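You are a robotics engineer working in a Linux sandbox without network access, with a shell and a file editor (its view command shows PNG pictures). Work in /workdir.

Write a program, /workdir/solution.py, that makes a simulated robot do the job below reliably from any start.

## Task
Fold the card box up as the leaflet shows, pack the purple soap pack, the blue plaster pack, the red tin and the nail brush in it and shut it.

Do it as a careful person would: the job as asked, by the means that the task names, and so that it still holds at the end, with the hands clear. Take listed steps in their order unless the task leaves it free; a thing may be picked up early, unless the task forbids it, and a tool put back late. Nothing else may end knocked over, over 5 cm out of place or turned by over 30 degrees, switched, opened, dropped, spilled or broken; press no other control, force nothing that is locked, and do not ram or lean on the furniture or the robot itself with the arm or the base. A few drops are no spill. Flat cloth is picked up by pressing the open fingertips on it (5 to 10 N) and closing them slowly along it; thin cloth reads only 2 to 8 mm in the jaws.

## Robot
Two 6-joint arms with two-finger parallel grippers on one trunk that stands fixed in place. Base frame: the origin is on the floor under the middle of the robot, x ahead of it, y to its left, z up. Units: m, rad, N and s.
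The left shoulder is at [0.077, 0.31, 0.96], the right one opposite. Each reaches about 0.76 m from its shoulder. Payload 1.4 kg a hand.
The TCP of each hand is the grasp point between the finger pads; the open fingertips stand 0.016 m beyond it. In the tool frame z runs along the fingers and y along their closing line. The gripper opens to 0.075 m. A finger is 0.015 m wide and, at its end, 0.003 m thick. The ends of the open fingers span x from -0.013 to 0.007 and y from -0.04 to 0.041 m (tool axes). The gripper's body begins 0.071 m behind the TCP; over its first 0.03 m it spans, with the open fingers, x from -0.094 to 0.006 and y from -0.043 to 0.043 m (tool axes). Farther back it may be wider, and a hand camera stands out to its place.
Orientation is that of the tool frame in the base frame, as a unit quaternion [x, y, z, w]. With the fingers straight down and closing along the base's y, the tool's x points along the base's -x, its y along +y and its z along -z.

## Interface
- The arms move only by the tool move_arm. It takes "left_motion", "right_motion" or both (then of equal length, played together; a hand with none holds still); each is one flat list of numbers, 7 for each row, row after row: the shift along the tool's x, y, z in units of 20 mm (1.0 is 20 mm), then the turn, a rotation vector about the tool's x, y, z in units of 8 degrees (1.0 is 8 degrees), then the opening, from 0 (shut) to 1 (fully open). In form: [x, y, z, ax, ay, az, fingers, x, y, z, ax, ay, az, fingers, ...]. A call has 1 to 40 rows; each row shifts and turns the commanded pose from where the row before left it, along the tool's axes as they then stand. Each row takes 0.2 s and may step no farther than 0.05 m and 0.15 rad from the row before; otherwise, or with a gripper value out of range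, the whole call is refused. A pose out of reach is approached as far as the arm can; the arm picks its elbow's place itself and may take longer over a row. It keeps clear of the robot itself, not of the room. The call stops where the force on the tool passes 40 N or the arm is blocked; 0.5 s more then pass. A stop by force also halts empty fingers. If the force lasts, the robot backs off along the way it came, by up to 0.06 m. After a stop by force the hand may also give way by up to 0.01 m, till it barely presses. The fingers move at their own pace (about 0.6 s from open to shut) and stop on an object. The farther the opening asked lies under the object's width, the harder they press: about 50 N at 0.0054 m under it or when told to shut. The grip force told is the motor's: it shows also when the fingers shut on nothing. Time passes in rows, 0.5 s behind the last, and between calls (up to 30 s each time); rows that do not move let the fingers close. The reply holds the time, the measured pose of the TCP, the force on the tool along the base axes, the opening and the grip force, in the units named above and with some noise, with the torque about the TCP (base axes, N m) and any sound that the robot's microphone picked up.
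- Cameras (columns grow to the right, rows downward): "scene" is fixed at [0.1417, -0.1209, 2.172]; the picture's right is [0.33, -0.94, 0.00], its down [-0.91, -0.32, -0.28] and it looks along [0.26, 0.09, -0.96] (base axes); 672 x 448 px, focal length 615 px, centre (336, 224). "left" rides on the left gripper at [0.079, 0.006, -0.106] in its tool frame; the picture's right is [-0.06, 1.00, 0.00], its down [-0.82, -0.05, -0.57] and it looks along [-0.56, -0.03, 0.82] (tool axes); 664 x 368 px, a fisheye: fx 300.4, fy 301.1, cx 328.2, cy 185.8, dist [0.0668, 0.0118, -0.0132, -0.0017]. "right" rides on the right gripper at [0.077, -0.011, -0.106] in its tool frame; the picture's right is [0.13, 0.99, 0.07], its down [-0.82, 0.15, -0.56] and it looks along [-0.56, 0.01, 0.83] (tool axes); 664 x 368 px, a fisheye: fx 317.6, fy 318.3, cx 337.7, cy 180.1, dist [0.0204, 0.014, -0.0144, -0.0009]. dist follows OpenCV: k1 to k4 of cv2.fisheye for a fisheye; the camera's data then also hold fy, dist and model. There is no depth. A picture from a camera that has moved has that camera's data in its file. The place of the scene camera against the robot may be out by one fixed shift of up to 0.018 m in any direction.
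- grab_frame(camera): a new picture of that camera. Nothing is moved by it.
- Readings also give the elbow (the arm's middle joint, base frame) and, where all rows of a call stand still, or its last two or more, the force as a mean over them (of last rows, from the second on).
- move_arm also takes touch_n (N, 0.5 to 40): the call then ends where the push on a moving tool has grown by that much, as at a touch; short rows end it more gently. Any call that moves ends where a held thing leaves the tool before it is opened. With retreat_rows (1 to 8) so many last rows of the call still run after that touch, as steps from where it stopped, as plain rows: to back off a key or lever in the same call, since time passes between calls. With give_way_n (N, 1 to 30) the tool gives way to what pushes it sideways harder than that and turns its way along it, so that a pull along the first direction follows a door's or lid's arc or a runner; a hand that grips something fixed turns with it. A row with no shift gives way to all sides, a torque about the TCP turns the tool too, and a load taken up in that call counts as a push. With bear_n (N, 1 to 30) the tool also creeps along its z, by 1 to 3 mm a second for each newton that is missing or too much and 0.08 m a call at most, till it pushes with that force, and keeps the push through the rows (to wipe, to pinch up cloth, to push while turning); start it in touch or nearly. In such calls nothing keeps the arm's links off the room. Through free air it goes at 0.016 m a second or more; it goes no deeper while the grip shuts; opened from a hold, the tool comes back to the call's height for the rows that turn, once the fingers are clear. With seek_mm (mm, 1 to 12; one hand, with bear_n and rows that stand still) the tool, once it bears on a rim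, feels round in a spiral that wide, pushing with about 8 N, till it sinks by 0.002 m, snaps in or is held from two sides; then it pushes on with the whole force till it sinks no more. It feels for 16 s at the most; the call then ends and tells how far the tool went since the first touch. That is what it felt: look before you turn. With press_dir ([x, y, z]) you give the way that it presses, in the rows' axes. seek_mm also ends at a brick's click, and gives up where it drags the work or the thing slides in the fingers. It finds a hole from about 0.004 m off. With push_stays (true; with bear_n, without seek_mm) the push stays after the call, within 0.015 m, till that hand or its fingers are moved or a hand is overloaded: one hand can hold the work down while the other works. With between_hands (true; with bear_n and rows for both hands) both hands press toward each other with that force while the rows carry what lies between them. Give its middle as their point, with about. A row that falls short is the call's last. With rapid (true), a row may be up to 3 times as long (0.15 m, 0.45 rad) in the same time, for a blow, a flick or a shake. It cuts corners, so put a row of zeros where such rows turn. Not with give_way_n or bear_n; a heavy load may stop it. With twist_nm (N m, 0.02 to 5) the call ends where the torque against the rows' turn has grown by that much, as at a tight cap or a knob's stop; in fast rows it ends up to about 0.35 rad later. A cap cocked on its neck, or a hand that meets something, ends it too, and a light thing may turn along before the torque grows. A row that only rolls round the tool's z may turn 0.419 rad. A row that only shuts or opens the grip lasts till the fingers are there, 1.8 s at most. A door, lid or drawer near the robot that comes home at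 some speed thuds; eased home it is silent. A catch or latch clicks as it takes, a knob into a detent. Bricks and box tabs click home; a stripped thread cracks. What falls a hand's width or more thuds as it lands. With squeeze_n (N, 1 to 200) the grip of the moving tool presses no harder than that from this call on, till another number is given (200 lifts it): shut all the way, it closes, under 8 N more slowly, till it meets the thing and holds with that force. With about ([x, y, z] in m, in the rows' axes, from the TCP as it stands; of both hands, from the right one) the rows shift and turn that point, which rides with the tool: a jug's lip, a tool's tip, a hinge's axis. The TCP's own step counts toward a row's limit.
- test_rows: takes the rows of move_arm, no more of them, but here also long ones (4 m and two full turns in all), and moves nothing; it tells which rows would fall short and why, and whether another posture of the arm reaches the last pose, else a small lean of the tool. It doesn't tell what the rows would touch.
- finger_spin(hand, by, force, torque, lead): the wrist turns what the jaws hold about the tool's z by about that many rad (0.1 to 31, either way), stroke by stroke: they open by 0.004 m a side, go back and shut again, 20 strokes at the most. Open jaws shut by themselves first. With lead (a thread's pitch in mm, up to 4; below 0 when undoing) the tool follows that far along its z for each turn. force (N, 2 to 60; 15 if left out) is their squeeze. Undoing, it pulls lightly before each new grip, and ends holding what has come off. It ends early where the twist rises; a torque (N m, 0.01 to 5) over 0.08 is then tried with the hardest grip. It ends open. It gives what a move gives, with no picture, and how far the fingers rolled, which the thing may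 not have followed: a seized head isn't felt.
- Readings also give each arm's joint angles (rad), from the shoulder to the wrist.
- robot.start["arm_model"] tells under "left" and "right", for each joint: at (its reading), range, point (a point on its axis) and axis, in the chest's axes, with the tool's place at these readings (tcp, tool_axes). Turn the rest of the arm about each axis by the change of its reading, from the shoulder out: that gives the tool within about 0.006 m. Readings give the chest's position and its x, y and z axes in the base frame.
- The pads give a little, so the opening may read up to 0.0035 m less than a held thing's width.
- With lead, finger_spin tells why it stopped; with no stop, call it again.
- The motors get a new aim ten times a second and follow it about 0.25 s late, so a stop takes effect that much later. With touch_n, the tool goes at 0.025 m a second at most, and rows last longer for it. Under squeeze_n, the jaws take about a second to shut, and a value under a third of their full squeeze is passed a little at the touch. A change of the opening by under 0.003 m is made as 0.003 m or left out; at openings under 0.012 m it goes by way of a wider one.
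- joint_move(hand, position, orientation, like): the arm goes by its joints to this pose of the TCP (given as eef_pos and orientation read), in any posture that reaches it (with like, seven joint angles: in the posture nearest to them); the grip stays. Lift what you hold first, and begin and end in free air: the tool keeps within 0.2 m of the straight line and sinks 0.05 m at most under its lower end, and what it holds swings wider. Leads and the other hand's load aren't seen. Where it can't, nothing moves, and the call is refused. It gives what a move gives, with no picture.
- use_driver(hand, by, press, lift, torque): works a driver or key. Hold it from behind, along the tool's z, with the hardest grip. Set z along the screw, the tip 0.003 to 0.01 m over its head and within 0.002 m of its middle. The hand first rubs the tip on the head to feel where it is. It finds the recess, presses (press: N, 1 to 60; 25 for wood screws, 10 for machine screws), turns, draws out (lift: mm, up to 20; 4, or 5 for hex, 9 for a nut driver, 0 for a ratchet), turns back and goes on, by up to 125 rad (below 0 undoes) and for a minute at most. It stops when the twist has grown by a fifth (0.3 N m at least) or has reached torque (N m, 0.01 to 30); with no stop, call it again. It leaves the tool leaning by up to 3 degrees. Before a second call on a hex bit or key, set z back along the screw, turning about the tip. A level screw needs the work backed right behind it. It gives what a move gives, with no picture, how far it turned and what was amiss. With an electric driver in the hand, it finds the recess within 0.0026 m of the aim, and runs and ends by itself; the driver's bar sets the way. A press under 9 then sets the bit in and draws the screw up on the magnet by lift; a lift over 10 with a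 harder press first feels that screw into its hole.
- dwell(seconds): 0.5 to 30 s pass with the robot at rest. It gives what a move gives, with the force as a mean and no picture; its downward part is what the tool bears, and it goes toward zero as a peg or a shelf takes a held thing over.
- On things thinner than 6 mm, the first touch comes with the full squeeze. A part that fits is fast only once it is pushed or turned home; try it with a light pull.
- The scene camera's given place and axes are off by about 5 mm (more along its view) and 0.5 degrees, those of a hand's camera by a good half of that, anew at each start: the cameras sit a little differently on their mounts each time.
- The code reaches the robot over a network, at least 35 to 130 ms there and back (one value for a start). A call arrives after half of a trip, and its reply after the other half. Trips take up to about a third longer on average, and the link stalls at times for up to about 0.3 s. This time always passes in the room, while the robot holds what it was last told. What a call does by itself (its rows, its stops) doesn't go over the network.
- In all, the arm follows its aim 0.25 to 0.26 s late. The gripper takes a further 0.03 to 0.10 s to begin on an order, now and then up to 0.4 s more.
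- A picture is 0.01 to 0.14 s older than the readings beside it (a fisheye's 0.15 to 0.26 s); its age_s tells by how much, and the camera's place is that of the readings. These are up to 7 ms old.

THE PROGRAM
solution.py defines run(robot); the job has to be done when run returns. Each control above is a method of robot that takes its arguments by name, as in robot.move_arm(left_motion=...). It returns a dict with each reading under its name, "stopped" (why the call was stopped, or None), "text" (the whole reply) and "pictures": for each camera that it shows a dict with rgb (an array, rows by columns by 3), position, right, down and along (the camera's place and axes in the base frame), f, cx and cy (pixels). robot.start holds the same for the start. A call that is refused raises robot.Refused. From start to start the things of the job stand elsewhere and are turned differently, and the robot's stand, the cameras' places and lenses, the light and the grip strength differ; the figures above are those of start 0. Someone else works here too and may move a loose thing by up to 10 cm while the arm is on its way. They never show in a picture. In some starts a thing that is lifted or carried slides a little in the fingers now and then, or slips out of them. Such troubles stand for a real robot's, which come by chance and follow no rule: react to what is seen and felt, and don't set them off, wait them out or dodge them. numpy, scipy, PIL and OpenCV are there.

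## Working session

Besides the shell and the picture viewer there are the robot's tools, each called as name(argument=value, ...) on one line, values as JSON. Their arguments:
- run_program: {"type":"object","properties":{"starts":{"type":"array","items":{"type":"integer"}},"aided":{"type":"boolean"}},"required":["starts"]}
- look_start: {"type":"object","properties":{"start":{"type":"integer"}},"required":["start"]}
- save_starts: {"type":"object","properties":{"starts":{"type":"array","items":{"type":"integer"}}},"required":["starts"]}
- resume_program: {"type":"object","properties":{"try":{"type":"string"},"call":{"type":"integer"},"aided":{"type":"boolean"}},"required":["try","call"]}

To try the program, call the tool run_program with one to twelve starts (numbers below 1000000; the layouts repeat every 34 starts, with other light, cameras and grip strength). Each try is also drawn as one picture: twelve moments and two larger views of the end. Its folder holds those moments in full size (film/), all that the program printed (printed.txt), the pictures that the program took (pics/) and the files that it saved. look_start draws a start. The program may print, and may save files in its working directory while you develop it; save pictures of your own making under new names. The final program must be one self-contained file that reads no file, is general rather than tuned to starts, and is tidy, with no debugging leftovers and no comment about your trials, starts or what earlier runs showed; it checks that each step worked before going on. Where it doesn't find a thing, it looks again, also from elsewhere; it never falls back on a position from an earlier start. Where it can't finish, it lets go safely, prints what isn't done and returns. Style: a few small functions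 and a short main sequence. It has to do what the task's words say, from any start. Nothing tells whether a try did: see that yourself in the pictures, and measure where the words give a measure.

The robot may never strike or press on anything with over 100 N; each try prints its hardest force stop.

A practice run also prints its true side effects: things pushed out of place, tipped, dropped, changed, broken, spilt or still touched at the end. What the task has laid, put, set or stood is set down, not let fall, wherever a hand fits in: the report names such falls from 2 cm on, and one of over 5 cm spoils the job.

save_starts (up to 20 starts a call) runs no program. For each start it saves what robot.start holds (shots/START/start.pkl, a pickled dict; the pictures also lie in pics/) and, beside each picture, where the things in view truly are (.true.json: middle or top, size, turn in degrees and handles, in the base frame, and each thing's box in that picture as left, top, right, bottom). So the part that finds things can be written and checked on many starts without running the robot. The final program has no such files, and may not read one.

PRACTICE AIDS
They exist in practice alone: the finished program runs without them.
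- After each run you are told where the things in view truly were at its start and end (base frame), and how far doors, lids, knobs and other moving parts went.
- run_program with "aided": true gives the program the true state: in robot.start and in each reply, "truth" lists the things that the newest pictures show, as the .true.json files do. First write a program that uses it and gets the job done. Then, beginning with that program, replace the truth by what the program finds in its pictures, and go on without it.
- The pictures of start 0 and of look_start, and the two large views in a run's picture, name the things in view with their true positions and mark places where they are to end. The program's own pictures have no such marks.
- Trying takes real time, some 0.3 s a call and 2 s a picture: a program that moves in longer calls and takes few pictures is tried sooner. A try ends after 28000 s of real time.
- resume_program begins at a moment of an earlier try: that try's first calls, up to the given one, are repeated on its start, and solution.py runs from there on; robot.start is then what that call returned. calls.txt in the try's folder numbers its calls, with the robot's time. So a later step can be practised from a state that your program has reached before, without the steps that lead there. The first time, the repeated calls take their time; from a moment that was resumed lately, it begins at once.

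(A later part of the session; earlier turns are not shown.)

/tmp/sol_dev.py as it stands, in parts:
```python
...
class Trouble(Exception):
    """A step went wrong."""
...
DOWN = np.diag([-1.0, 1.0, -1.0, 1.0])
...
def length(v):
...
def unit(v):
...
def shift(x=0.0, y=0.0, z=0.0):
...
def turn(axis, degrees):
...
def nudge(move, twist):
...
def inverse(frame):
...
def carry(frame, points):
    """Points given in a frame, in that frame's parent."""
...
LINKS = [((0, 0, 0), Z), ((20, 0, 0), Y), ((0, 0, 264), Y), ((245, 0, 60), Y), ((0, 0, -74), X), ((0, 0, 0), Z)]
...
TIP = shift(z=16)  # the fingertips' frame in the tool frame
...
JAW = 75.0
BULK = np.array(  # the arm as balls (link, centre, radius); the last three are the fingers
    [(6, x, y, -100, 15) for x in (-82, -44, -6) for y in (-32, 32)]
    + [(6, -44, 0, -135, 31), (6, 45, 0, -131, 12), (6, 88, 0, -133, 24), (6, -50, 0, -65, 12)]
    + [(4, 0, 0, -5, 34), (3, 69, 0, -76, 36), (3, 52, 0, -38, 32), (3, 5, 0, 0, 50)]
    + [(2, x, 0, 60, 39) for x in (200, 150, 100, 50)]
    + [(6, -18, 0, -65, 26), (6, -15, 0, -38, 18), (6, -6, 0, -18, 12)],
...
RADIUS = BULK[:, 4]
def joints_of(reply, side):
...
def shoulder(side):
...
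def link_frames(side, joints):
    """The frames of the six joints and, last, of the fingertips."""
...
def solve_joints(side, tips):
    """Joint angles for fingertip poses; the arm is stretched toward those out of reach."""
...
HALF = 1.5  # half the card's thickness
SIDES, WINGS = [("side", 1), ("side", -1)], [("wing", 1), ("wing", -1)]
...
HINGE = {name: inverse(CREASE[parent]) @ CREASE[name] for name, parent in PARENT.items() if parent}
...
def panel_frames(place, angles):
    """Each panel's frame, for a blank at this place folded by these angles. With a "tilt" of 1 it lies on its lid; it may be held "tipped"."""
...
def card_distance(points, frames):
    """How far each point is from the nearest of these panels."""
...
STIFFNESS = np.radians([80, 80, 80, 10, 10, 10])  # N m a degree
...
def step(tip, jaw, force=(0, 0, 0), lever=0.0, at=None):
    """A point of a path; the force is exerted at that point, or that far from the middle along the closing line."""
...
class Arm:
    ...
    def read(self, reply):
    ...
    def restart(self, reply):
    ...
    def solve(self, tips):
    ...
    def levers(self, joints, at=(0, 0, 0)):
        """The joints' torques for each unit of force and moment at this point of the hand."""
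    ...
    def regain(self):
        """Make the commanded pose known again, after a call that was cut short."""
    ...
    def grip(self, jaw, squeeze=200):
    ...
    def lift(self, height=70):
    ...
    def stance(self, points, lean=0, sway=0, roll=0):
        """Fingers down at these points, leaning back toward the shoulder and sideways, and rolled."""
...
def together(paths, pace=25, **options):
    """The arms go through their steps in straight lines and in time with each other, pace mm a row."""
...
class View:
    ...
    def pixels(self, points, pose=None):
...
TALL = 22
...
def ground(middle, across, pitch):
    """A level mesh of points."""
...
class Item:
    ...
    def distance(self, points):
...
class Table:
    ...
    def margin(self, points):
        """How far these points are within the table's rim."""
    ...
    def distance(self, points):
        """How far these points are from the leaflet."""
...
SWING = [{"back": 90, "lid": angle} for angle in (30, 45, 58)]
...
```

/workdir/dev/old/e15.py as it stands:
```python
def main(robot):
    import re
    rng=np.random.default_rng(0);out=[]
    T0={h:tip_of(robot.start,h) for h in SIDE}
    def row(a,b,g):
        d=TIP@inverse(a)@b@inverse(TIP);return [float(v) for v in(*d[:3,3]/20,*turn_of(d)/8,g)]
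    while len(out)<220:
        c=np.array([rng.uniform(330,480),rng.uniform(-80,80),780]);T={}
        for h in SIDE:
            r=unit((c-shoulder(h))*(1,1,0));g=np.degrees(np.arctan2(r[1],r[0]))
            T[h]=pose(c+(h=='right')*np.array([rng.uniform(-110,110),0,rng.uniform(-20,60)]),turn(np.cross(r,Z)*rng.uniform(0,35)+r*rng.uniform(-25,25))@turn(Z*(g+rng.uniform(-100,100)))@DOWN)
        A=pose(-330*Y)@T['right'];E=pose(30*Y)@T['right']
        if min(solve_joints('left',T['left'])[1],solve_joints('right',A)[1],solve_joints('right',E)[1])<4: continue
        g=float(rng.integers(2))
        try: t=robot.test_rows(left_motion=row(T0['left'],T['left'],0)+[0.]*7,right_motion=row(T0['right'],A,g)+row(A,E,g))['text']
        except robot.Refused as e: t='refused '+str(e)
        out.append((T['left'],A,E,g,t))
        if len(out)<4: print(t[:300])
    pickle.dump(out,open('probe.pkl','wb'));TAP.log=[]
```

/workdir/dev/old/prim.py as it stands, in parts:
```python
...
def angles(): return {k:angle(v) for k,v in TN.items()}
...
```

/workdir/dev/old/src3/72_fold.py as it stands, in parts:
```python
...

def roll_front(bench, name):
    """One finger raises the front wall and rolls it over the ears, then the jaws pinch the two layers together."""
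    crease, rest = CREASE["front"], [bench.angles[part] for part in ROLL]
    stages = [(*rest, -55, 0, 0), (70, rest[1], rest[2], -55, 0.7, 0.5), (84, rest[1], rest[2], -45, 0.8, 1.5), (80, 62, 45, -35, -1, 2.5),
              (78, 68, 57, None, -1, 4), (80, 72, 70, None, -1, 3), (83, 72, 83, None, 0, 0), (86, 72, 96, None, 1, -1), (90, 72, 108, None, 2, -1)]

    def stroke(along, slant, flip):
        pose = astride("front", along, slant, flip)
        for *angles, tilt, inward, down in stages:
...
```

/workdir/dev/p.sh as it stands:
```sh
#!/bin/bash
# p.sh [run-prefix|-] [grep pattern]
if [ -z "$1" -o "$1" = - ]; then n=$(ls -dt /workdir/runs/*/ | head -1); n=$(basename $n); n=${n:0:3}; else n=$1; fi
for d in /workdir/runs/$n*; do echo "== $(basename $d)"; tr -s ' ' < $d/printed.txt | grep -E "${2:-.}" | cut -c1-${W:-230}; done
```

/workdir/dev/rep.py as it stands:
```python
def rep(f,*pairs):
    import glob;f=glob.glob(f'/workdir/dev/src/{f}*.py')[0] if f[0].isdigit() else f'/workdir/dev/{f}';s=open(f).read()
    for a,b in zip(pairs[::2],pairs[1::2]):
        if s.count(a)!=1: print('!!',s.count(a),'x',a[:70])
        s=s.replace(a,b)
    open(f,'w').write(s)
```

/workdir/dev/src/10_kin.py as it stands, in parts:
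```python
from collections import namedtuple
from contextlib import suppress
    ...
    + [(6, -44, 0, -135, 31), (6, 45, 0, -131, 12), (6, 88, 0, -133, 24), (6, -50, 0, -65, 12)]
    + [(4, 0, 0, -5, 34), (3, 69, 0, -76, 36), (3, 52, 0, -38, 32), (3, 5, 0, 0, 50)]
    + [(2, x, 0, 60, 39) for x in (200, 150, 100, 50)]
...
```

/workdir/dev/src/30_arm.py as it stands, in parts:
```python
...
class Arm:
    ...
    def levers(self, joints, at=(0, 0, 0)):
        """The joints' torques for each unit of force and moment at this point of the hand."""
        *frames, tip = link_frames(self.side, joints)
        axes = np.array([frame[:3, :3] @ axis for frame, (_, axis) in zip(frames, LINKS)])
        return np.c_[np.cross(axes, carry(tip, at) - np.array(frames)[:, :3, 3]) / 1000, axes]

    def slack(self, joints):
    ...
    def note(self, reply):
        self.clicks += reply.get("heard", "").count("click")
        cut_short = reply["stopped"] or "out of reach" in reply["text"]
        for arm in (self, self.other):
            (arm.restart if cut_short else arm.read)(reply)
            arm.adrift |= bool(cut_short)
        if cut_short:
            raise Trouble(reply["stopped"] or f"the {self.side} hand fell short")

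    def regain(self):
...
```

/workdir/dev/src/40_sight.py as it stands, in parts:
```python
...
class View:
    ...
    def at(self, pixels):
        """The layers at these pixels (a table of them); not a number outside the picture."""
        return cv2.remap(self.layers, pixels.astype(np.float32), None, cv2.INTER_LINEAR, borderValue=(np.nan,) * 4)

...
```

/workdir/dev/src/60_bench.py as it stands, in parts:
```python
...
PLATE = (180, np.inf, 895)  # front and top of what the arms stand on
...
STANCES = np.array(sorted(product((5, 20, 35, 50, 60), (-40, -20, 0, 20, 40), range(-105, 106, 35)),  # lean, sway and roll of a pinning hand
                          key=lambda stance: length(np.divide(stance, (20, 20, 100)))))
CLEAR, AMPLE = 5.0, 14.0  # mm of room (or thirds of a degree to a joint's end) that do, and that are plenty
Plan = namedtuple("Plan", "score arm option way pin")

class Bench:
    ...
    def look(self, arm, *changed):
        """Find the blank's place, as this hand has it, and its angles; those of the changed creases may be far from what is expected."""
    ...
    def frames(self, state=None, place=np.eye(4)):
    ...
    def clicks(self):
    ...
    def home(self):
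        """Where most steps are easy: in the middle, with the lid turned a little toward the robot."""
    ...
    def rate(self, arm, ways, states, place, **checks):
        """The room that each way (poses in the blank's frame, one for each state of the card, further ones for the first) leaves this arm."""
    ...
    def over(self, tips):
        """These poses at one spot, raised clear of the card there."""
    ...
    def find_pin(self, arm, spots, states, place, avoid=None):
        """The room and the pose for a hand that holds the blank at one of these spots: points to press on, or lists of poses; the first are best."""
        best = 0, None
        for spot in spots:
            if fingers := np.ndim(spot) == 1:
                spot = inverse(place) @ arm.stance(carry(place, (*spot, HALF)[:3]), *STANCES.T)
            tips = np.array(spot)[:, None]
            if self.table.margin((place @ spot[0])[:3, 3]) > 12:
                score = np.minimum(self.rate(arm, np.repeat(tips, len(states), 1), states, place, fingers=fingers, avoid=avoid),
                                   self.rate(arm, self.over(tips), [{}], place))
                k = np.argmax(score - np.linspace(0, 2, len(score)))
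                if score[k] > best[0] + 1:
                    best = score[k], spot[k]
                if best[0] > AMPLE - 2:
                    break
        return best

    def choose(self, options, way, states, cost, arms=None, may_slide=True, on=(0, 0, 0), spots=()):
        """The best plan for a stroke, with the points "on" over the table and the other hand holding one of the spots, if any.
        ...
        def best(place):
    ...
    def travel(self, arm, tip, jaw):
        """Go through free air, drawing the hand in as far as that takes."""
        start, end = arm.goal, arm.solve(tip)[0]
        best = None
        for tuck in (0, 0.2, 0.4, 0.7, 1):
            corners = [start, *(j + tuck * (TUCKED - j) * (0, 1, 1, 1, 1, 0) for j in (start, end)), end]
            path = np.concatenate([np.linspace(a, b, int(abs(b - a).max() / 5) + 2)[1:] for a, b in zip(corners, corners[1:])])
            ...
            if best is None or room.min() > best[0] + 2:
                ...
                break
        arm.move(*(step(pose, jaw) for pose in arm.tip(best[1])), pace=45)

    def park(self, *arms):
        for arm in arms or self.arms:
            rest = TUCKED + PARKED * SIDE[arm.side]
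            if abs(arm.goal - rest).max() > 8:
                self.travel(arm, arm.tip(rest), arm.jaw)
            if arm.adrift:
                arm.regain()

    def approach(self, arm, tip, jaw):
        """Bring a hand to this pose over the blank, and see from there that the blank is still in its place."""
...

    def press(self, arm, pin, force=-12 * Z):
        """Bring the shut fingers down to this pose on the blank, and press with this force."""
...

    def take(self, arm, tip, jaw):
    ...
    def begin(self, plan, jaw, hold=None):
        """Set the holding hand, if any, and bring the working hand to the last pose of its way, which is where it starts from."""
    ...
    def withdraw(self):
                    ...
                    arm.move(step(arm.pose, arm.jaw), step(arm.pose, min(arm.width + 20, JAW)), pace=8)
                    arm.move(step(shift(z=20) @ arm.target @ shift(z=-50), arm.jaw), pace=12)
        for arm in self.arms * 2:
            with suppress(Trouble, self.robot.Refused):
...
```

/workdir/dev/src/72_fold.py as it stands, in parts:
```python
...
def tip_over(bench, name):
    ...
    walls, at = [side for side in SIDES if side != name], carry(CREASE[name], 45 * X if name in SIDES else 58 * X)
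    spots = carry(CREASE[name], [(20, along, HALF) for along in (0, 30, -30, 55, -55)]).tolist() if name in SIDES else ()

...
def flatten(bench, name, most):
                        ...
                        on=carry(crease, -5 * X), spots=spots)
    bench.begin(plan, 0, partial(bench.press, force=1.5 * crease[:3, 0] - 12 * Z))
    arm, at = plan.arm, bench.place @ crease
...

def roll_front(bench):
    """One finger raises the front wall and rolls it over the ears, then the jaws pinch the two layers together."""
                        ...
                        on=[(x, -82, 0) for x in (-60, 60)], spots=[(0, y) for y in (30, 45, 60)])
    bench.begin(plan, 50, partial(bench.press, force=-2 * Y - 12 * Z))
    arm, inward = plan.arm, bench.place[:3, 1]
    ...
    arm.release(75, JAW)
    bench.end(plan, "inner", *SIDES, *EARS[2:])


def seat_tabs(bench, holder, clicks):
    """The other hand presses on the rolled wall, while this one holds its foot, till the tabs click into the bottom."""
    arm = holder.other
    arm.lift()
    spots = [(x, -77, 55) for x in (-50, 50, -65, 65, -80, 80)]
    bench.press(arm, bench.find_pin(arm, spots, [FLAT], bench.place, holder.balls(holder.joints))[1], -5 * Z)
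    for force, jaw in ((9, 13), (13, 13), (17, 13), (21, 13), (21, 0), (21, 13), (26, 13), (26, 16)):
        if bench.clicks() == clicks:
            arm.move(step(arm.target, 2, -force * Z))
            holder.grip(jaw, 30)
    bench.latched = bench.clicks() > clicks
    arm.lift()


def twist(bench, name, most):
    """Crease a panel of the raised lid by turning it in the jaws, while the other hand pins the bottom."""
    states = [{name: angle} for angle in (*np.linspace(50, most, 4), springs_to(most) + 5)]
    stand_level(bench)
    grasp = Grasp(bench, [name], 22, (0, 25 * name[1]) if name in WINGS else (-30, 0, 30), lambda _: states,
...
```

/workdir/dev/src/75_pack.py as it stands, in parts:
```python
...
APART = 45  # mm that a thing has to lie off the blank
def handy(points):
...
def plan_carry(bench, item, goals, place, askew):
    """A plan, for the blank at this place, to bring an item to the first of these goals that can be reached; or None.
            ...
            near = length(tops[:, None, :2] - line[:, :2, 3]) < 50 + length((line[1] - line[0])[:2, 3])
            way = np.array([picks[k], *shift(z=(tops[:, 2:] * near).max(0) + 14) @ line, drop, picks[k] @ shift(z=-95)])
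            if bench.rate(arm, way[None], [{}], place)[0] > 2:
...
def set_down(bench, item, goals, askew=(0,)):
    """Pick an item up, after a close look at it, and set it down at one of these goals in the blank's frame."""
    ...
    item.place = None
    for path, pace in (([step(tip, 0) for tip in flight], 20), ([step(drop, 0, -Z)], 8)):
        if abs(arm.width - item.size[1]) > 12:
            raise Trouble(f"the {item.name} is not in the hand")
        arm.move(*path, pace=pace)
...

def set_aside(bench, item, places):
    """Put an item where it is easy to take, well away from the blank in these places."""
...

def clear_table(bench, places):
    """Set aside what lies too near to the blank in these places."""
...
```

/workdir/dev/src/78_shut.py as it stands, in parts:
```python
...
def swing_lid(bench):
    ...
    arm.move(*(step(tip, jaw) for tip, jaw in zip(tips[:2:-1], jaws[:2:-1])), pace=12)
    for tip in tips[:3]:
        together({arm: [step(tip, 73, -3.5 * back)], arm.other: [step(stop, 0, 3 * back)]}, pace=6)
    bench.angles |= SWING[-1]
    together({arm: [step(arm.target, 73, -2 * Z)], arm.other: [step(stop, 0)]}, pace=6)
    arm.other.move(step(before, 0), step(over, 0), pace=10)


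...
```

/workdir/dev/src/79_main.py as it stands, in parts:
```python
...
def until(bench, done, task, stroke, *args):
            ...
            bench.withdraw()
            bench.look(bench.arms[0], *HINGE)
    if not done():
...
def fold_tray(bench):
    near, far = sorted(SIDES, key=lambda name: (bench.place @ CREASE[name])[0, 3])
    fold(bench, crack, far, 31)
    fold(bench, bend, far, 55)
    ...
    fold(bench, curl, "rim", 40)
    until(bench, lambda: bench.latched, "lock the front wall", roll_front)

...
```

```bash
cd /workdir/dev; cat > /tmp/a.py <<'E'
exec(open('/workdir/dev/off.py').read())
d='/workdir/runs/085_start108';L=pickle.load(open(d+'/log.pkl','rb'))
def aims(k,side):
    # commanded pose by integrating rows since the last joint_move
    j=max(i for i in range(k) if L[i]['name']=='joint_move' and L[i]['kw']['hand']==side);kw=L[j]['kw']
    T=nudge(1000*np.array(kw['position']),Rotation.from_quat(kw['orientation']).as_rotvec(degrees=True));out=[]
    for i in range(j+1,k+1):
        out=[T]
        for row in np.reshape(L[i]['kw'].get(side+'_motion',[]),(-1,7)): T=T@nudge(row[:3]*20,row[3:6]*8);out.append(T)
    return np.array(out)@TIP
def balls(side,j):
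    F=link_frames(side,j);return np.stack([carry(F[int(b[0])],b[1:4]) for b in BULK],axis=-2)
for k in (341,):
  for T in aims(k,'left'):
    j=solve_joints('left',T);B=balls('left',j);g=length(np.maximum(B-PLATE,0))-RADIUS;g2=length((B-shoulder('left'))[:,:2])-70+np.maximum(B[:,2]-1060,0)-RADIUS
    print(T[:3,3],j,g.argmin(),B[g.argmin()],round(g.min()),g2.argmin(),round(g2.min()))
print(L[341]['r']['text'][-700:])
A=aims(380,'right');l=balls('left',solve_joints('left',aims(380,'left')[-1]));l2=balls('left',joints_of(L[380]['r'],'left'))
for T in A:
    B=balls('right',solve_joints('right',T));D=[length(B[:,None]-x)-RADIUS-RADIUS[:,None] for x in (l,l2)];print(T[:3,3],[(round(x.min()),np.unravel_index(x.argmin(),x.shape)) for x in D])
E
./py /tmp/a.py | sed 's/np.int64//g'
```

```text
[333.5 -10.5 756.6] [ -53.4   28.9   48.3 -110.    23.4  110.1] 8 [216.6 -68.8 848.1] 13 15 130
[333.3 -10.4 750.6] [ -53.4   30.3   48.4 -111.5   23.4  110.1] 8 [216.5 -68.7 842.1] 12 15 133
[333.1 -10.3 744.6] [ -53.4   31.8   48.4 -112.9   23.4  110.2] 8 [216.3 -68.6 836.1] 12 15 135
[315.3   9.9 725.8] [ -53.4   32.2   49.6 -108.8   22.6  109.5] 8 [203.9 -54.3 820.1] 0 15 132
[297.6  30.1 707.2] [ -53.4   33.4   50.4 -105.1   22.   108.9] 8 [191.5 -40.2 803.4] -12 15 132
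[279.7  50.3 688.8] [ -53.4   35.4   50.8 -101.7   21.4  108.2] 8 [179.1 -26.2 786. ] -24 15 134
[279.7  50.3 688.8] [ -53.4   35.4   50.8 -101.7   21.4  108.2] 8 [179.1 -26.2 786. ] -24 15 134
0.927, 0.531, 0.0, 2.417, -0.384, 1.96, 1.909]
left_elbow: [0.152, 0.1769, 1.188]
left hand out of reach, approached as far as the arm can: row 5 (row 5: the arm would meet the robot's body; short by 0.021 m and 0.07 rad)
right_eef_pos: [0.2973, -0.4649, 1.0217]
right_orientation: [-0.361, 0.914, 0.03, 0.184]
right_wrist_force: [0.5, -0.4, 0.8]
right_moment: [0.02, 0.01, 0.01]
right_width: 0.03
right_grasp_force: 0.1
right_joint angles: [-0.663, -0.026, 0.0, 1.672, 1.354, 1.223, -1.389]
right_elbow: [0.07, -0.308, 1.2239]
left joints allow a turn about the tool's z of: [0.0, 0.0]
chest position: [-0.0001, -0.0001, 0.9599]
chest axes: [[1.0, 0.0, 0.0002], [0.0, 1.0, 0.0], [-0.0002, 0.0, 1.0]]
[403.8   7.  948.3] [(51, ((11), (17))), (53, ((11), (17)))]
[397.8   9.1 949.8] [(48, ((11), (17))), (51, ((11), (17)))]
[391.8  11.3 951.4] [(47, ((11), (17))), (49, ((11), (17)))]
[385.8  13.4 953. ] [(45, ((11), (17))), (47, ((11), (17)))]
[379.8  15.6 954.6] [(45, ((11), (17))), (46, ((11), (17)))]
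[373.8  17.8 956.2] [(45, ((11), (17))), (46, ((11), (17)))]
[367.3  19.5 938.5] [(38, ((11), (17))), (41, ((11), (17)))]
[361.1  21.8 938. ] [(40, ((11), (17))), (43, ((11), (17)))]
[354.9  24.1 937.4] [(42, ((11), (17))), (45, ((11), (17)))]
[348.7  26.4 936.8] [(41, ((1), (15))), (44, ((1), (15)))]
[342.5  28.7 936.2] [(40, ((1), (15))), (43, ((1), (15)))]
[336.4  30.9 935.6] [(39, ((0), (16))), (43, ((1), (15)))]
[330.2  33.2 935. ] [(37, ((0), (16))), (42, ((1), (14)))]
[324.   35.5 934.5] [(37, ((0), (16))), (41, ((1), (14)))]
[317.8  37.8 933.9] [(37, ((0), (16))), (40, ((1), (14)))]
[312.   41.7 934.9] [(36, ((0), (16))), (39, ((1), (14)))]
[306.6  48.3 938.6] [(34, ((0), (16))), (36, ((1), (14)))]
[306.6  48.3 938.6] [(34, ((0), (16))), (36, ((1), (14)))]
```

```bash
cd /workdir/dev; cat > /tmp/ed.py <<'E'
from rep import rep
rep('10','from collections','import re\nfrom collections','(3, 5, 0, 0, 50)]','(3, 5, 0, 0, 50), (2, 0, 0, 0, 46)]')
rep('30','''        axes = np.array([frame[:3, :3] @ axis for frame, (_, axis) in zip(frames, LINKS)])
        return np.c_[np.cross(axes, carry(tip, at) - np.array(frames)[:, :3, 3]) / 1000, axes]
''','''        axes = np.stack([frame[..., :3, :3] @ axis for frame, (_, axis) in zip(frames, LINKS)], axis=-2)
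        spans = np.stack([carry(tip, at) - frame[..., :3, 3] for frame in frames], axis=-2)
        return np.concatenate([np.cross(axes, spans) / 1000, axes], axis=-1)
''','''        self.clicks += reply.get("heard", "").count("click")
        cut_short = reply["stopped"] or "out of reach" in reply["text"]
        for arm in (self, self.other):
            (arm.restart if cut_short else arm.read)(reply)
            arm.adrift |= bool(cut_short)
        if cut_short:
            raise Trouble(reply["stopped"] or f"the {self.side} hand fell short")
''','''        self.clicks += reply.get("heard", "").count("click")
        for arm in (self, self.other):
            (arm.restart if reply["stopped"] else arm.read)(reply)
            arm.adrift |= bool(reply["stopped"]) or f"{arm.side} hand out of reach" in reply["text"]
        if reply["stopped"] or sum(map(float, re.findall(r"short by ([\\d.]+) m", reply["text"]))) > 0.04:
            raise Trouble(reply["stopped"] or f"the {self.side} hand fell short")
''')
rep('40','''        return cv2.remap(self.layers''','''        if not pixels.size:
            return np.empty((*pixels.shape[:2], 4))
        return cv2.remap(self.layers''')
rep('60','''                score = np.minimum(self.rate(arm, np.repeat(tips, len(states), 1), states, place, fingers=fingers, avoid=avoid),
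                                   self.rate(arm, self.over(tips), [{}], place))
''','''                joints = arm.solve(place @ spot)[0]
                aimed = arm.balls(joints - fingers * FIRM * arm.levers(joints)[..., 2] / STIFFNESS)
                score = np.min([self.rate(arm, np.repeat(tips, len(states), 1), states, place, fingers=fingers, avoid=avoid),
                                self.rate(arm, self.over(tips), [{}], place), (length(np.maximum(aimed - PLATE, 0)) - RADIUS).min(-1) + 15], axis=0)
''','Plan = namedtuple','FIRM = 12  # N with which a hand pins the blank\nPlan = namedtuple','force=-12 * Z','force=-FIRM * Z',
'''        start, end = arm.goal, arm.solve(tip)[0]
''','''        if arm.adrift:
            arm.restart(arm.reply)
        start, end = arm.goal, arm.solve(tip)[0]
''','''for pose in arm.tip(best[1])), pace=45)
''','''for pose in arm.tip(best[1])), pace=45)
        if arm.adrift:
            with suppress(self.robot.Refused):
                arm.regain()
''','''            if abs(arm.goal - rest).max() > 8:
                self.travel(arm, arm.tip(rest), arm.jaw)
            if arm.adrift:
                arm.regain()
''','''            if arm.adrift or abs(arm.goal - rest).max() > 8:
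                self.travel(arm, arm.tip(rest), arm.jaw)
''','''                    arm.move(step(shift(z=20) @ arm.target @ shift(z=-50), arm.jaw), pace=12)
''','''                    arm.move(*(step(shift(z=20) @ arm.target @ shift(z=-back), JAW) for back in (10, 65)), pace=12, squeeze_n=200)
''')
rep('72','crease[:3, 0] - 12 * Z','crease[:3, 0] - FIRM * Z','-2 * Y - 12 * Z','-2 * Y - FIRM * Z','[(20, along, HALF)','[(25, along, HALF)')
s=open('src/72_fold.py').read()
a=s.index('def seat_tabs');b=s.index('def twist')
new='''def seat_tabs(bench, holder, clicks):
    """The other hand lays the flat of a finger on the rolled wall and presses, while this one holds its foot, till the tabs click into the bottom."""
    arm = holder.other
    styles = sorted(product((-40, -20, 0, 20, 40), (45, 55, 65), (-30, 0, 30), (1, -1)), key=lambda s: abs(s[0]) / 2 + abs(s[1] - 57) + abs(s[2]) / 3)
    hands = np.array([turn(Z, 90 + toward) @ turn(Y, lean) @ turn(X, slant) @ shift(-4, 0, -12) @ turn(Z, 90 * flip) @ DOWN
                      for toward, lean, slant, flip in styles])
    arm.lift()
    pin = bench.find_pin(arm, [shift(x, -76, 55) @ hands for x in (-50, 50, -62, 62, -74, 74)], [{}], bench.place, holder.balls(holder.joints))[1]
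    bench.press(arm, pin, -4 * Z)
    for force, jaw in ((9, 13), (13, 13), (13, 0), (17, 13), (17, 0), (21, 13), (21, 16)):
        if bench.clicks() == clicks and (arm.pose - arm.target)[2, 3] > -15:
            arm.move(step(arm.target, 2, -force * Z, at=carry(arm.target, -12 * Z)))
            holder.grip(jaw, 30)
    bench.latched = bench.clicks() > clicks
    arm.lift(50)


'''
open('src/72_fold.py','w').write(s[:a]+new+s[b:])
rep('72','def roll_front(bench):','def roll_front(bench, name):','bench.end(plan, "inner", *SIDES','bench.end(plan, name, *SIDES')
rep('79','crack, far, 31','crack, far, 27','bench.look(bench.arms[0], *HINGE)','bench.look(bench.arms[0], *(name for name in HINGE if bench.angles[name] or name in args))',
'"lock the front wall", roll_front)','"lock the front wall", roll_front, "inner")')
rep('78','''    for tip in tips[:3]:
        together({arm: [step(tip, 73, -3.5 * back)], arm.other: [step(stop, 0, 3 * back)]}, pace=6)
    bench.angles |= SWING[-1]
''','''    bench.angles |= SWING[-1]
    for tip in tips[:3]:
        together({arm: [step(tip, 73, -3.5 * back)], arm.other: [step(stop, 0, 3 * back)]}, pace=6)
''')
rep('75','.max(0) + 14)','.max(0) + 18)','''    for path, pace in (([step(tip, 0) for tip in flight], 20), ([step(drop, 0, -Z)], 8)):
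        if abs(arm.width - item.size[1]) > 12:
''','''    for path, pace, play in (([step(tip, 0) for tip in flight], 20, 12), ([step(drop, 0, -Z)], 8, item.size[1] - 8)):
        if abs(arm.width - item.size[1]) > play:
'''.replace('play','slack'))
s=open('src/75_pack.py').read()
a=s.index('def set_aside');b=s.index('def clear_table')
new='''def free_spots(bench, item):
    """Spots on the table where this item would be easy to take."""
    spots = carry(bench.table.edge, ground((200, 0, 0), (200, 560), 20)).reshape(-1, 3)
    room = [bench.table.margin(spots), bench.table.distance(spots) - 40, spots[:, 0] - PLATE[0] - 40]
    return spots[handy(spots) & (np.min(room + [other.distance(spots) - 20 for other in bench.items if other is not item], axis=0) > 55)]


def draw_near(bench, item):
    """Press the fingertips on an item that lies too far off to be gripped, and draw it nearer along the table."""
    start = item.place[:3, 3]
    lanes = np.linspace(start, free_spots(bench, item), 8)[1:]
    room = [card_distance(lanes, bench.frames(place=bench.place))] + [other.distance(lanes) for other in bench.items if other is not item]
    move = shift(*lanes[-1, np.argmin(length(lanes[-1] - start) - 5 * np.minimum(np.min(room, axis=(0, 1)), 50))] - start)
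    arm = min(bench.arms, key=lambda arm: length(carry(move, start) - shoulder(arm.side)))

    def way(*stance):
        tip = arm.stance(start + (TALL - 2) * Z, *stance)
        return inverse(bench.place) @ [tip, move @ tip, shift(z=50) @ move @ tip, shift(z=60) @ tip]

    plan = bench.choose(STANCES, way, [{}], lambda lean, sway, roll: lean / 10 + abs(sway) / 10 + abs(roll) / 50, [arm], False)
    bench.begin(plan, 16)
    first, last, clear, _ = bench.place @ plan.way
    place, item.place = item.place, None
    arm.move(step(first, 16), step(first, 16, -4 * Z), step(last, 16, 2.5 * unit(move[:3, 3]) - 4 * Z), pace=8)
    arm.lift(50)
    item.place = move @ place


def set_aside(bench, item, places):
    """Put an item where it is easy to take, well away from the blank in these places."""
    spots, askew = free_spots(bench, item), range(-36, 37, 12)
    gaps = np.min([card_distance(spots, panel_frames(place, {})) for place in (*places, bench.home())], axis=0)
    order = np.argsort(length(spots - item.place[:3, 3]) / 5 - np.minimum(gaps, 180))
    spots = spots[order[gaps[order] > APART + 45]][::3]
    goals = (shift(*spots.T)[:, None] @ turn(Z, range(0, 360, 30))).reshape(-1, 4, 4)
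    if not plan_carry(bench, item, inverse(bench.place) @ goals, bench.place, askew):
        draw_near(bench, item)
    set_down(bench, item, inverse(bench.place) @ goals, askew)


'''.replace('first, last, clear, _ = bench.place @ plan.way','first, last = bench.place @ plan.way[:2]')
open('src/75_pack.py','w').write(s[:a]+new+s[b:])
E
./py /tmp/ed.py; ./py b.py 085_start105 219 stop=4
```

```text
085_start105 219
```

resume_program(try="085_start105", call=219, aided=true)

```text
start 105: the program ran to its end; ended at 694 s after 88 calls; force stops 0; side effects: none; picture: runs/086_start105/film.png
truly, at the start (base frame, m): card box middle [0.517, -0.183, 0.748], turned 19.0 degrees; purple soap pack middle [0.429, -0.479, 0.757], turned 138.0 degrees; card box inside top [0.516, -0.181, 0.749], turned 19.0 degrees; blue plaster pack middle [0.651, 0.197, 0.757], turned 67.0 degrees; red tin middle [0.579, -0.468, 0.757], turned 16.0 degrees; nail brush middle [0.408, 0.197, 0.757], turned -131.0 degrees; card box left lid wing middle [0.342, -0.019, 0.748], turned to 0.0 degrees (shut 90.0, open 0.0); card box left side middle [0.401, -0.223, 0.748], turned to 0.0 degrees (shut 90.0, open 0.0); card box lid flap middle [0.417, 0.107, 0.748], turned to 0.0 degrees (shut 90.0, open 0.0); card box left back ear middle [0.366, -0.122, 0.748], turned to 0.0 degrees (shut 90.0, open 0.0); card box lid middle [0.448, 0.015, 0.748], turned to 0.0 degrees (shut 90.0, open 0.0); card box left front ear middle [0.436, -0.324, 0.748], turned to -0.0 degrees (shut 90.0, open 0.0); card box back wall middle [0.482, -0.082, 0.748], turned to -0.0 degrees (shut 90.0, open 0.0); card box front wall middle [0.552, -0.284, 0.748], turned to -0.0 degrees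 (shut 90.0, open 0.0); card box wall top middle [0.561, -0.312, 0.748], turned to -0.0 degrees (shut 90.0, open 0.0); card box right lid wing middle [0.553, 0.054, 0.748], turned to 0.0 degrees (shut 90.0, open 0.0)
truly, at the end (base frame, m): card box middle [0.451, -0.08, 0.748], turned 26.0 degrees; purple soap pack middle [0.429, -0.479, 0.757], turned 138.0 degrees; card box inside top [0.45, -0.078, 0.749], turned 26.0 degrees; blue plaster pack middle [0.651, 0.197, 0.757], turned 67.0 degrees; red tin middle [0.579, -0.468, 0.757], turned 16.0 degrees; nail brush middle [0.451, 0.452, 0.757], turned 0.0 degrees; card box left front ear middle [0.404, -0.221, 0.773], turned to -13.0 degrees (shut 90.0, open 0.0); card box lid flap middle [0.318, 0.197, 0.748], turned to 0.0 degrees (shut 90.0, open 0.0); card box inner wall middle [0.522, -0.228, 0.748], turned to -0.0 degrees (shut 90.0, open 0.0); card box left side middle [0.364, -0.122, 0.773], turned to 88.6 degrees (shut 90.0, open 0.0); card box right lid wing middle [0.459, 0.16, 0.748], turned to 0.2 degrees (shut 90.0, open 0.0); card box wall top middle [0.51, -0.202, 0.748], turned to -0.0 degrees (shut 90.0, open 0.0)
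truly, parts that move: card box left lid wing turns from 90 (shut) to 0 (open) degrees: 0 at the start, 0 to 10.7 on the way, 1.4 at the end; card box left side turns from 90 (shut) to 0 (open) degrees: 0 at the start, 0 to 148.3 on the way, 88.6 at the end; card box lid flap turns from 90 (shut) to 0 (open) degrees: 0 at the start, 0 to 0 on the way, 0 at the end; card box left back ear turns from 90 (shut) to 0 (open) degrees: 0 at the start, -29.1 to 0.7 on the way, -13.4 at the end; card box lid turns from 90 (shut) to 0 (open) degrees: 0 at the start, -0.1 to 8.8 on the way, 0 at the end; card box left front ear turns from 90 (shut) to 0 (open) degrees: -0 at the start, -28.5 to 0.5 on the way, -13 at the end; card box back wall turns from 90 (shut) to 0 (open) degrees: -0 at the start, -0.7 to 3.3 on the way, -0 at the end; card box front wall turns from 90 (shut) to 0 (open) degrees: -0 at the start, -0 to 0.5 on the way, 0 at the end
```

```bash
cd /workdir/dev; W=150 ./p.sh - . | head -50; ./py b.py 085_start111 450
```

```text
== 086_start105
RESUMED #220 box=364,-85/-9 s+=61 98.64259092241855
STAGE 3 tip_over s- t440 #221 box=364,-85/-9 s+=61
 SLIDE 356,-85/-10 > 460,-60/26
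 chose __init__ l s+ 40 -30 1 sc14 0s
 travel #222 soap=429,-479,757/138 plas=651,197,757/67 tin=579,-468,757/16 nail=451,452,757/0 |l 112,65,59 e-2,0,-3 F0,0,1 w49.9
 look #226 moved 0,-2/0 z745.6 BAD err 1,-1/0.1 e--=19(-0) 1s
 take #227 |l 113,43,18 e-2,3,-2 F0,0,0 w49.9
 grip #228 box=381,-91/-8 s+=89 |l 114,41,21 e-1,1,0 F0,-1,-2 w2.2
 lead #229 box=371,-69/8 s+=79 |l 92,92,19 e-61,-39,-7 F7,7,6 w4.0
 release #230 box=457,-58/26 s+=61 |l 97,61,69 e1,-2,0 F0,0,0 w30.1
 look #235 moved -10,5/-0 z745.8 BAD err 0,0/0.4 e--=19(0) 1s
 SLIDE 449,-59/26 > 480,-60/26
 chose __init__ l s+ 40 -30 1 sc14 0s
 look #240 moved -1,-2/0 z745.4 BAD err -1,-3/0.2 e--=18(0) 1s
 take #241 |l 114,44,17 e-1,4,-3 F0,-1,-1 w49.3
 grip #242 box=474,-55/27 s+=89 |l 114,39,21 e0,-1,1 F1,-1,-3 w2.2
 lead #243 box=485,-64/27t1 ba=-1 s+=88 |l 120,27,24 e-4,0,-2 F0,0,0 w2.2
 release #244 box=474,-70/27 ba=0 s+=61 |l 96,60,67 e0,-2,-1 F0,-1,-1 w29.5
 look #249 moved -18,-4/1 z745.9 BAD err 0,0/0.3 e--=18(0) 1s
 chose __init__ r s+ -20 0 1 sc9 pin -122,55,2 111s
 look #254 moved 0,-1/0 z745.9 BAD err 0,-1/0.1 e--=18(0) 1s
 press #255 |l -122,60,12 e-1,5,-1 F0,0,1 w1.2
 press #256 box=475,-70/27 |l -123,57,5 e-1,2,3 F1,-1,-13 w0.6
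 look #261 moved 1,0/0 z744.9 BAD err -1,-1/0.0 e--=18(0) 1s
 take #262 box=475,-70/28 |r 111,-23,16 e-3,-3,10 F3,1,-3 w75.0
 grip #263 box=481,-65/29 s+=109 |r 101,-20,11 e-13,0,5 F5,1,-5 w2.2
 lead #265 box=400,-108/37t86 ba=3 li=9 s+=57 e++=3 s-=70 w-=11 |r -87,-22,213 e6,-2,10 F4,1,-5 w2.2
 lead #267 box=447,-84/28t52 ba=2 s+=78 e++=0 s-=45 w-=7 |r 20,-23,168 e5,-3,5 F2,1,-5 w2.2
 lift #268 box=437,-90/27t49 ba=-1 li=0 s+=79 s-=43 |l -119,58,79 e1,1,1 F-1,1,1 w1.2
 travel #269 box=437,-91/27t49 |l 95,553,262 e0,2,4 F1,0,-1 w1.2
 lead #270 box=470,-73/27 ba=0 s+=111 s-=39 |r 87,-24,11 e-4,-4,-4 F2,1,-3 w2.2
 release #271 box=448,-80/25 s+=63 |r 68,-21,68 e0,-1,-3 F0,0,0 w30.1
 look #276 moved -30,2/-3 z745.4 s-~39 w-~3 s+~62 BAD err -1,-2/-0.3 e--=17(0) 1s
STAGE 4 flatten s- 148 t614 #276 box=448,-80/25 s+=63 s-=39 w-=7
 chose flatten r -25 60 40 0 sc14 pin 0,110,2 1s
 travel #277 w-=1 |l -1,113,78 e-1,3,-2 F0,-1,0 w1.2
 look #281 moved 0,1/0 z746.0 BAD err -1,-2/-0.1 e--=17(0) 1s
 press #282 |l -2,113,11 e-2,3,-2 F0,-1,0 w1.2
 press #283 |l -2,112,4 e-2,2,2 F-1,-1,-12 w0.6
 look #288 moved 1,1/-0 z745.7 BAD err 0,0/-0.2 e--=16(0) 1s
 flatten #289 |r -170,22,10 e-4,-3,-1 F-1,1,6 w0.0
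 flatten #290 s-=135 e-+=-1 |r -78,26,25 e-7,1,3 F3,0,-4 w0.0
 insist #291 s-=136 e-+=-2 e--=-2 |r -78,26,25 e-7,1,3 F4,0,-6 w0.0
 insist #292 s-=137 e-+=-3 e--=-3 |r -78,26,25 e-7,1,3 F5,0,-7 w0.0
 insist #293 s-=138 e-+=-5 e--=-4 |r -77,26,24 e-7,1,2 F6,0,-8 w0.0
 insist #294 s-=139 e-+=-6 e--=-6 |r -77,26,24 e-6,1,2 F7,0,-9 w0.0
 insist #295 s-=141 e-+=-9 e--=-9 |r -76,26,24 e-6,1,2 F8,0,-10 w0.0
 insist #296 s-=142 e-+=-12 e--=-11 |r -77,26,23 e-6,1,1 F9,0,-11 w0.0
 insist #297 box=449,-80/25 s-=144 e-+=-15 e--=-14 |r -75,26,23 e-4,1,1 F9,0,-12 w0.0
085_start111 450
```

resume_program(try="085_start111", call=450, aided=true)

```text
start 111: the program ran to its end; ended at 1847 s after 286 calls; force stops 0; side effects: none; picture: runs/087_start111/film.png
truly, at the start (base frame, m): card box middle [0.498, -0.147, 0.737], turned -24.0 degrees; purple soap pack middle [0.451, 0.245, 0.747], turned -142.0 degrees; card box inside top [0.499, -0.146, 0.738], turned -24.0 degrees; blue plaster pack middle [0.421, -0.562, 0.745], turned -130.0 degrees; red tin middle [0.514, -0.422, 0.745], turned -118.0 degrees; nail brush middle [0.385, 0.098, 0.747], turned 122.0 degrees; card box left front ear middle [0.343, -0.197, 0.737], turned to -0.0 degrees (shut 90.0, open 0.0); card box inner wall middle [0.432, -0.298, 0.737], turned to -0.0 degrees (shut 90.0, open 0.0); card box wall top middle [0.444, -0.272, 0.737], turned to -0.0 degrees (shut 90.0, open 0.0); card box front wall middle [0.455, -0.246, 0.737], turned to -0.0 degrees (shut 90.0, open 0.0); card box left side middle [0.386, -0.099, 0.737], turned to 0.0 degrees (shut 90.0, open 0.0); card box left back ear middle [0.429, -0.001, 0.737], turned to 0.0 degrees (shut 90.0, open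 0.0); card box left lid wing middle [0.48, 0.092, 0.737], turned to 0.0 degrees (shut 90.0, open 0.0); card box right front ear middle [0.567, -0.295, 0.737], turned to -0.0 degrees (shut 90.0, open 0.0); card box back wall middle [0.541, -0.049, 0.737], turned to -0.0 degrees (shut 90.0, open 0.0); card box right side middle [0.61, -0.196, 0.737], turned to 0.0 degrees (shut 90.0, open 0.0)
truly, at the end (base frame, m): card box middle [0.425, -0.049, 0.776], turned 2.0 degrees; purple soap pack middle [0.506, 0.445, 0.747], turned 179.0 degrees; card box inside top [0.425, -0.047, 0.777], turned 2.0 degrees; blue plaster pack middle [0.421, -0.562, 0.745], turned -130.0 degrees; red tin middle [0.352, -0.488, 0.745], turned 146.0 degrees; nail brush middle [0.391, 0.451, 0.747], turned 179.0 degrees; card box lid flap middle [0.416, 0.237, 0.755], turned to 58.8 degrees (shut 90.0, open 0.0); card box left lid wing middle [0.316, 0.15, 0.753], turned to 57.3 degrees (shut 90.0, open 0.0); card box front wall middle [0.427, -0.108, 0.839], turned to 89.5 degrees (shut 90.0, open 0.0); card box wall top middle [0.426, -0.093, 0.86], turned to 80.5 degrees (shut 90.0, open 0.0); card box lid middle [0.419, 0.15, 0.737], turned to -0.3 degrees (shut 90.0, open 0.0); card box inner wall middle [0.427, -0.101, 0.836], turned to 98.6 degrees (shut 90.0, open 0.0)
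truly, parts that move: card box left front ear turns from 90 (shut) to 0 (open) degrees: -0 at the start, -27.6 to 143.9 on the way, 89.6 at the end; card box inner wall turns from 90 (shut) to 0 (open) degrees: -0 at the start, -0 to 109.6 on the way, 98.6 at the end; card box wall top turns from 90 (shut) to 0 (open) degrees: -0 at the start, -0 to 103.4 on the way, 80.5 at the end; card box front wall turns from 90 (shut) to 0 (open) degrees: -0 at the start, -0 to 90 on the way, 89.5 at the end; card box left side turns from 90 (shut) to 0 (open) degrees: 0 at the start, 0 to 146.1 on the way, 91.1 at the end; card box left back ear turns from 90 (shut) to 0 (open) degrees: 0 at the start, -27.6 to 149.9 on the way, 88.5 at the end; card box left lid wing turns from 90 (shut) to 0 (open) degrees: 0 at the start, 0 to 68.5 on the way, 57.3 at the end; card box right front ear turns from 90 (shut) to 0 (open) degrees: -0 at the start, -6.7 to 142.4 on the way, 89.6 at the end
```

```bash
cd /workdir/dev; W=150 ./p.sh - 'STAGE|END|CRASH|^[a-zT]|BAD|>>|seat|grip.*ri='
```

```text
== 087_start111
STAGE 14 roll_front in t1126 #452 box=429,-60/-5 fr=28 ri=61 in=1 s+=82 e++=90 e+-=84 s-=87 w-=39 e-+=90 e--=85
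 look #457 moved 1,1/0 z740.3 BAD err 1,0/0.1 s-=76(87) e--=76(85) 1s
 look #464 moved -2,-1/-0 z740.8 BAD err -2,-1/0.1 s-=78(87) e--=75(85) 1s
 >> #476 stopped in row 8 (right hand): the held thing left the tool; the commanded pose is now the measured one
 look #488 moved 1,0/0 z740.7 BAD err -2,1/0.2 ri=86(71) in=101(110) 1s
 seat_tabs #491 ba=-1 |l -54,-89,55 e-2,0,1 F0,0,-9 w1.5
 grip #492 box=430,-62/-4t1 ri=80 in=99 s+=89 s-=89 |r -2,-78,1 e0,1,-3 F0,0,-1 w12.4
 seat_tabs #493 |l -54,-89,55 e-2,-1,0 F0,0,-13 w1.5
 >> #494 heard: click, click
STAGE 15 tip_over ba t1226 #504 box=430,-56/-4 fr=90 ri=80 in=99 s+=89 e++=90 e+-=90 s-=89 w-=39 e-+=89 e--=90
STAGE 16 twist w+ 120 t1279 #521 box=426,-57/-4 fr=90 ri=80 in=99 ba=34 li=-1 s+=89 e++=89 e+-=90 s-=92 w-=39 e-+=89 e--=90
STAGE 17 twist w- 120 t1352 #558 box=429,-65/10 fr=90 ri=80 in=99 ba=33 li=-2 s+=89 w+=56 e++=89 e+-=90 s-=91 w-=39 e-+=89 e--=90
STAGE 18 twist fl 122 t1422 #595 box=425,-61/2 fr=90 ri=80 in=99 ba=32 li=-2 s+=89 w+=56 e++=89 e+-=90 s-=91 w-=58 e-+=89 e--=90
STAGE 19 flatten w+ 155 t1471 #618 box=425,-60/2 fr=90 ri=80 in=99 ba=30 fl=59 s+=89 w+=56 e++=89 e+-=90 s-=91 w-=57 e-+=89 e--=90
STAGE 19 flatten w+ 155 t1548 #644 box=425,-49/2t30 fr=90 ri=80 in=99 ba=30 fl=59 s+=89 w+=64 e++=89 e+-=90 s-=91 w-=57 e-+=89 e--=90
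STAGE 19 flatten w+ 155 t1624 #667 box=425,-49/2t29 fr=90 ri=80 in=99 ba=30 fl=59 s+=89 w+=84 e++=89 e+-=90 s-=91 w-=57 e-+=89 e--=90
 look #690 moved -2,-3/-0 z740.5 w+~85 BAD err 0,-24/-0.1 2s
STAGE 19 flatten w+ 155 t1699 #690 box=425,-49/2t29 fr=90 ri=80 in=99 ba=30 fl=59 s+=89 w+=84 e++=89 e+-=90 s-=91 w-=57 e-+=89 e--=90
 look #713 moved -2,-4/-0 z740.7 w+~86 BAD err 0,-25/-0.0 2s
STAGE 19 flatten w+ 155 t1773 #713 box=425,-49/2t29 fr=90 ri=80 in=99 ba=29 fl=59 s+=89 w+=84 e++=89 e+-=90 s-=91 w-=57 e-+=88 e--=90
 look #736 moved -2,-3/-0 z740.7 w+~86 BAD err 1,-24/-0.0 2s
STAGE 19 flatten w+ 155 t1847 #736 box=425,-49/2t29 fr=90 ri=80 in=99 ba=29 fl=59 s+=89 w+=84 e++=89 e+-=90 s-=91 w-=57 e-+=88 e--=90
The box is not folded, packed or shut: could not fold ('wing', 1)
END t1847 #736 box=425,-49/2t29 fr=90 ri=80 in=99 ba=29 fl=59 s+=89 w+=84 e++=89 e+-=90 s-=91 w-=57 e-+=88 e--=90
```

```bash
cd /workdir/dev; cat > st.sh <<'E'
#!/bin/bash
# st.sh RUN STAGE [from-try [to-try]]: the log of one stage
tr -s ' ' < $(ls -d /workdir/runs/$1* | head -1)/printed.txt | awk -v s="$2" -v a=${3:-1} -v b=${4:-${3:-1}} '/^STAGE|^END/{on=($2==s); if(on)n++} on&&n>=a&&n<=b' | grep -v -E "${X:-^$}" | cut -c1-${W:-140}
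E
chmod +x st.sh; ./st.sh 087 19 1 3; ./st.sh 082 19 | grep -E "chose|flatten|insist"; ./st.sh 081 19 | grep -E "chose|flatten|insist"
```

```text
STAGE 19 flatten w+ 155 t1471 #618 box=425,-60/2 fr=90 ri=80 in=99 ba=30 fl=59 s+=89 w+=56 e++=89 e+-=90 s-=91 w-=57 e-+=89 e--=90
 chose flatten l 0 60 40 0 sc14 pin -50,210,2 0s
 look #623 moved 2,1/-0 z739.6 err 0,2/-0.1 1s
 press #624 box=425,-49/2t29 li=-1 |r -51,207,11 e-1,-3,-3 F0,0,0 w1.9
 press #625 box=425,-49/2t30 li=0 |r -51,210,6 e-1,0,4 F3,1,-16 w1.5
 look #630 moved 3,1/1 z740.0 err 3,-9/0.4 2s
 flatten #631 |l 140,224,12 e-6,-1,-7 F1,0,-2 w0.0
 flatten #632 w+=127 |l 82,226,21 e11,1,5 F-3,-1,-2 w0.0
 insist #633 w+=133 |l 79,226,18 e8,1,3 F-4,0,-4 w0.0
 insist #634 w+=146 |l 75,226,16 e4,1,0 F-5,0,-5 w0.0
 insist #635 w+=158 |l 67,226,14 e-4,1,-1 F-4,0,-7 w0.0
 flatten #637 w+=64 |l 130,220,72 e-2,-5,-3 F1,1,-1 w0.0
 look #644 moved -2,-4/-0 z740.6 w+~67 err 1,-23/-0.1 3s
STAGE 19 flatten w+ 155 t1548 #644 box=425,-49/2t30 fr=90 ri=80 in=99 ba=30 fl=59 s+=89 w+=64 e++=89 e+-=90 s-=91 w-=57 e-+=89 e--=90
 chose flatten l 0 60 40 0 sc14 pin -50,210,2 0s
 look #649 moved 2,2/-0 z739.7 err 3,-7/0.1 2s
 press #650 |r -53,209,11 e-3,-1,-2 F0,0,0 w1.9
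 press #651 |r -51,212,5 e-1,2,3 F2,0,-14 w1.9
 look #656 moved -1,0/0 z739.7 err 2,-7/0.3 2s
 flatten #657 |l 134,224,19 e-5,-1,-5 F1,0,-2 w0.0
 flatten #658 w+=150 |l 74,226,15 e3,1,-1 F-2,0,-3 w0.0
 flatten #660 w+=84 |l 134,223,72 e0,-2,-2 F0,0,-1 w0.0
 lift #662 box=425,-49/2t29 |r -50,210,70 e-1,-2,-4 F0,0,0 w1.9
 look #667 moved -1,-2/-0 z740.5 w+~86 err 0,-23/-0.1 3s
STAGE 19 flatten w+ 155 t1624 #667 box=425,-49/2t29 fr=90 ri=80 in=99 ba=30 fl=59 s+=89 w+=84 e++=89 e+-=90 s-=91 w-=57 e-+=89 e--=90
 chose flatten l 0 60 40 0 sc14 pin -50,210,2 0s
 look #672 moved 2,2/-0 z739.6 err 2,-7/0.0 2s
 press #673 |r -53,209,11 e-3,-1,-2 F0,0,0 w1.9
 press #674 box=425,-49/2t30 |r -52,211,4 e-2,1,2 F2,0,-15 w1.5
 look #679 moved 0,-1/0 z739.4 err 2,-7/0.4 2s
 flatten #680 |l 118,225,25 e-5,0,-5 F1,0,0 w0.0
 flatten #681 w+=150 |l 74,226,14 e3,1,-1 F-3,0,-1 w0.0
 flatten #683 w+=84 |l 120,223,75 e-2,-2,-4 F0,0,-1 w0.0
 lift #685 box=425,-49/2t29 |r -51,211,69 e0,-1,-4 F0,0,0 w1.9
 look #690 moved -2,-3/-0 z740.5 w+~85 BAD err 0,-24/-0.1 2s
STAGE 19 flatten w+ 160 t1356 #607 box=446,-68/3 fr=90 ri=81 in=98 ba=29 fl=66 s+=89 w+=56 e++=94 e+-=90 s-=91 w-=44 e-+=95 e--=90
 chose flatten l 0 80 40 0 sc14 pin -50,170,2 0s
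 flatten #620 |l 139,227,12 e-7,2,-7 F0,0,0 w0.0
 flatten #621 w+=130 |l 80,228,16 e11,3,3 F-4,-1,-2 w0.0
 insist #622 |l 80,227,17 e11,2,3 F-4,-1,-4 w0.0
 insist #623 w+=138 |l 78,227,14 e8,2,1 F-5,-1,-5 w0.0
 insist #624 w+=160 |l 70,227,11 e1,2,-3 F-5,0,-5 w0.0
 flatten #626 w+=104 |l 129,225,71 e-3,0,-5 F0,0,-1 w0.0
```

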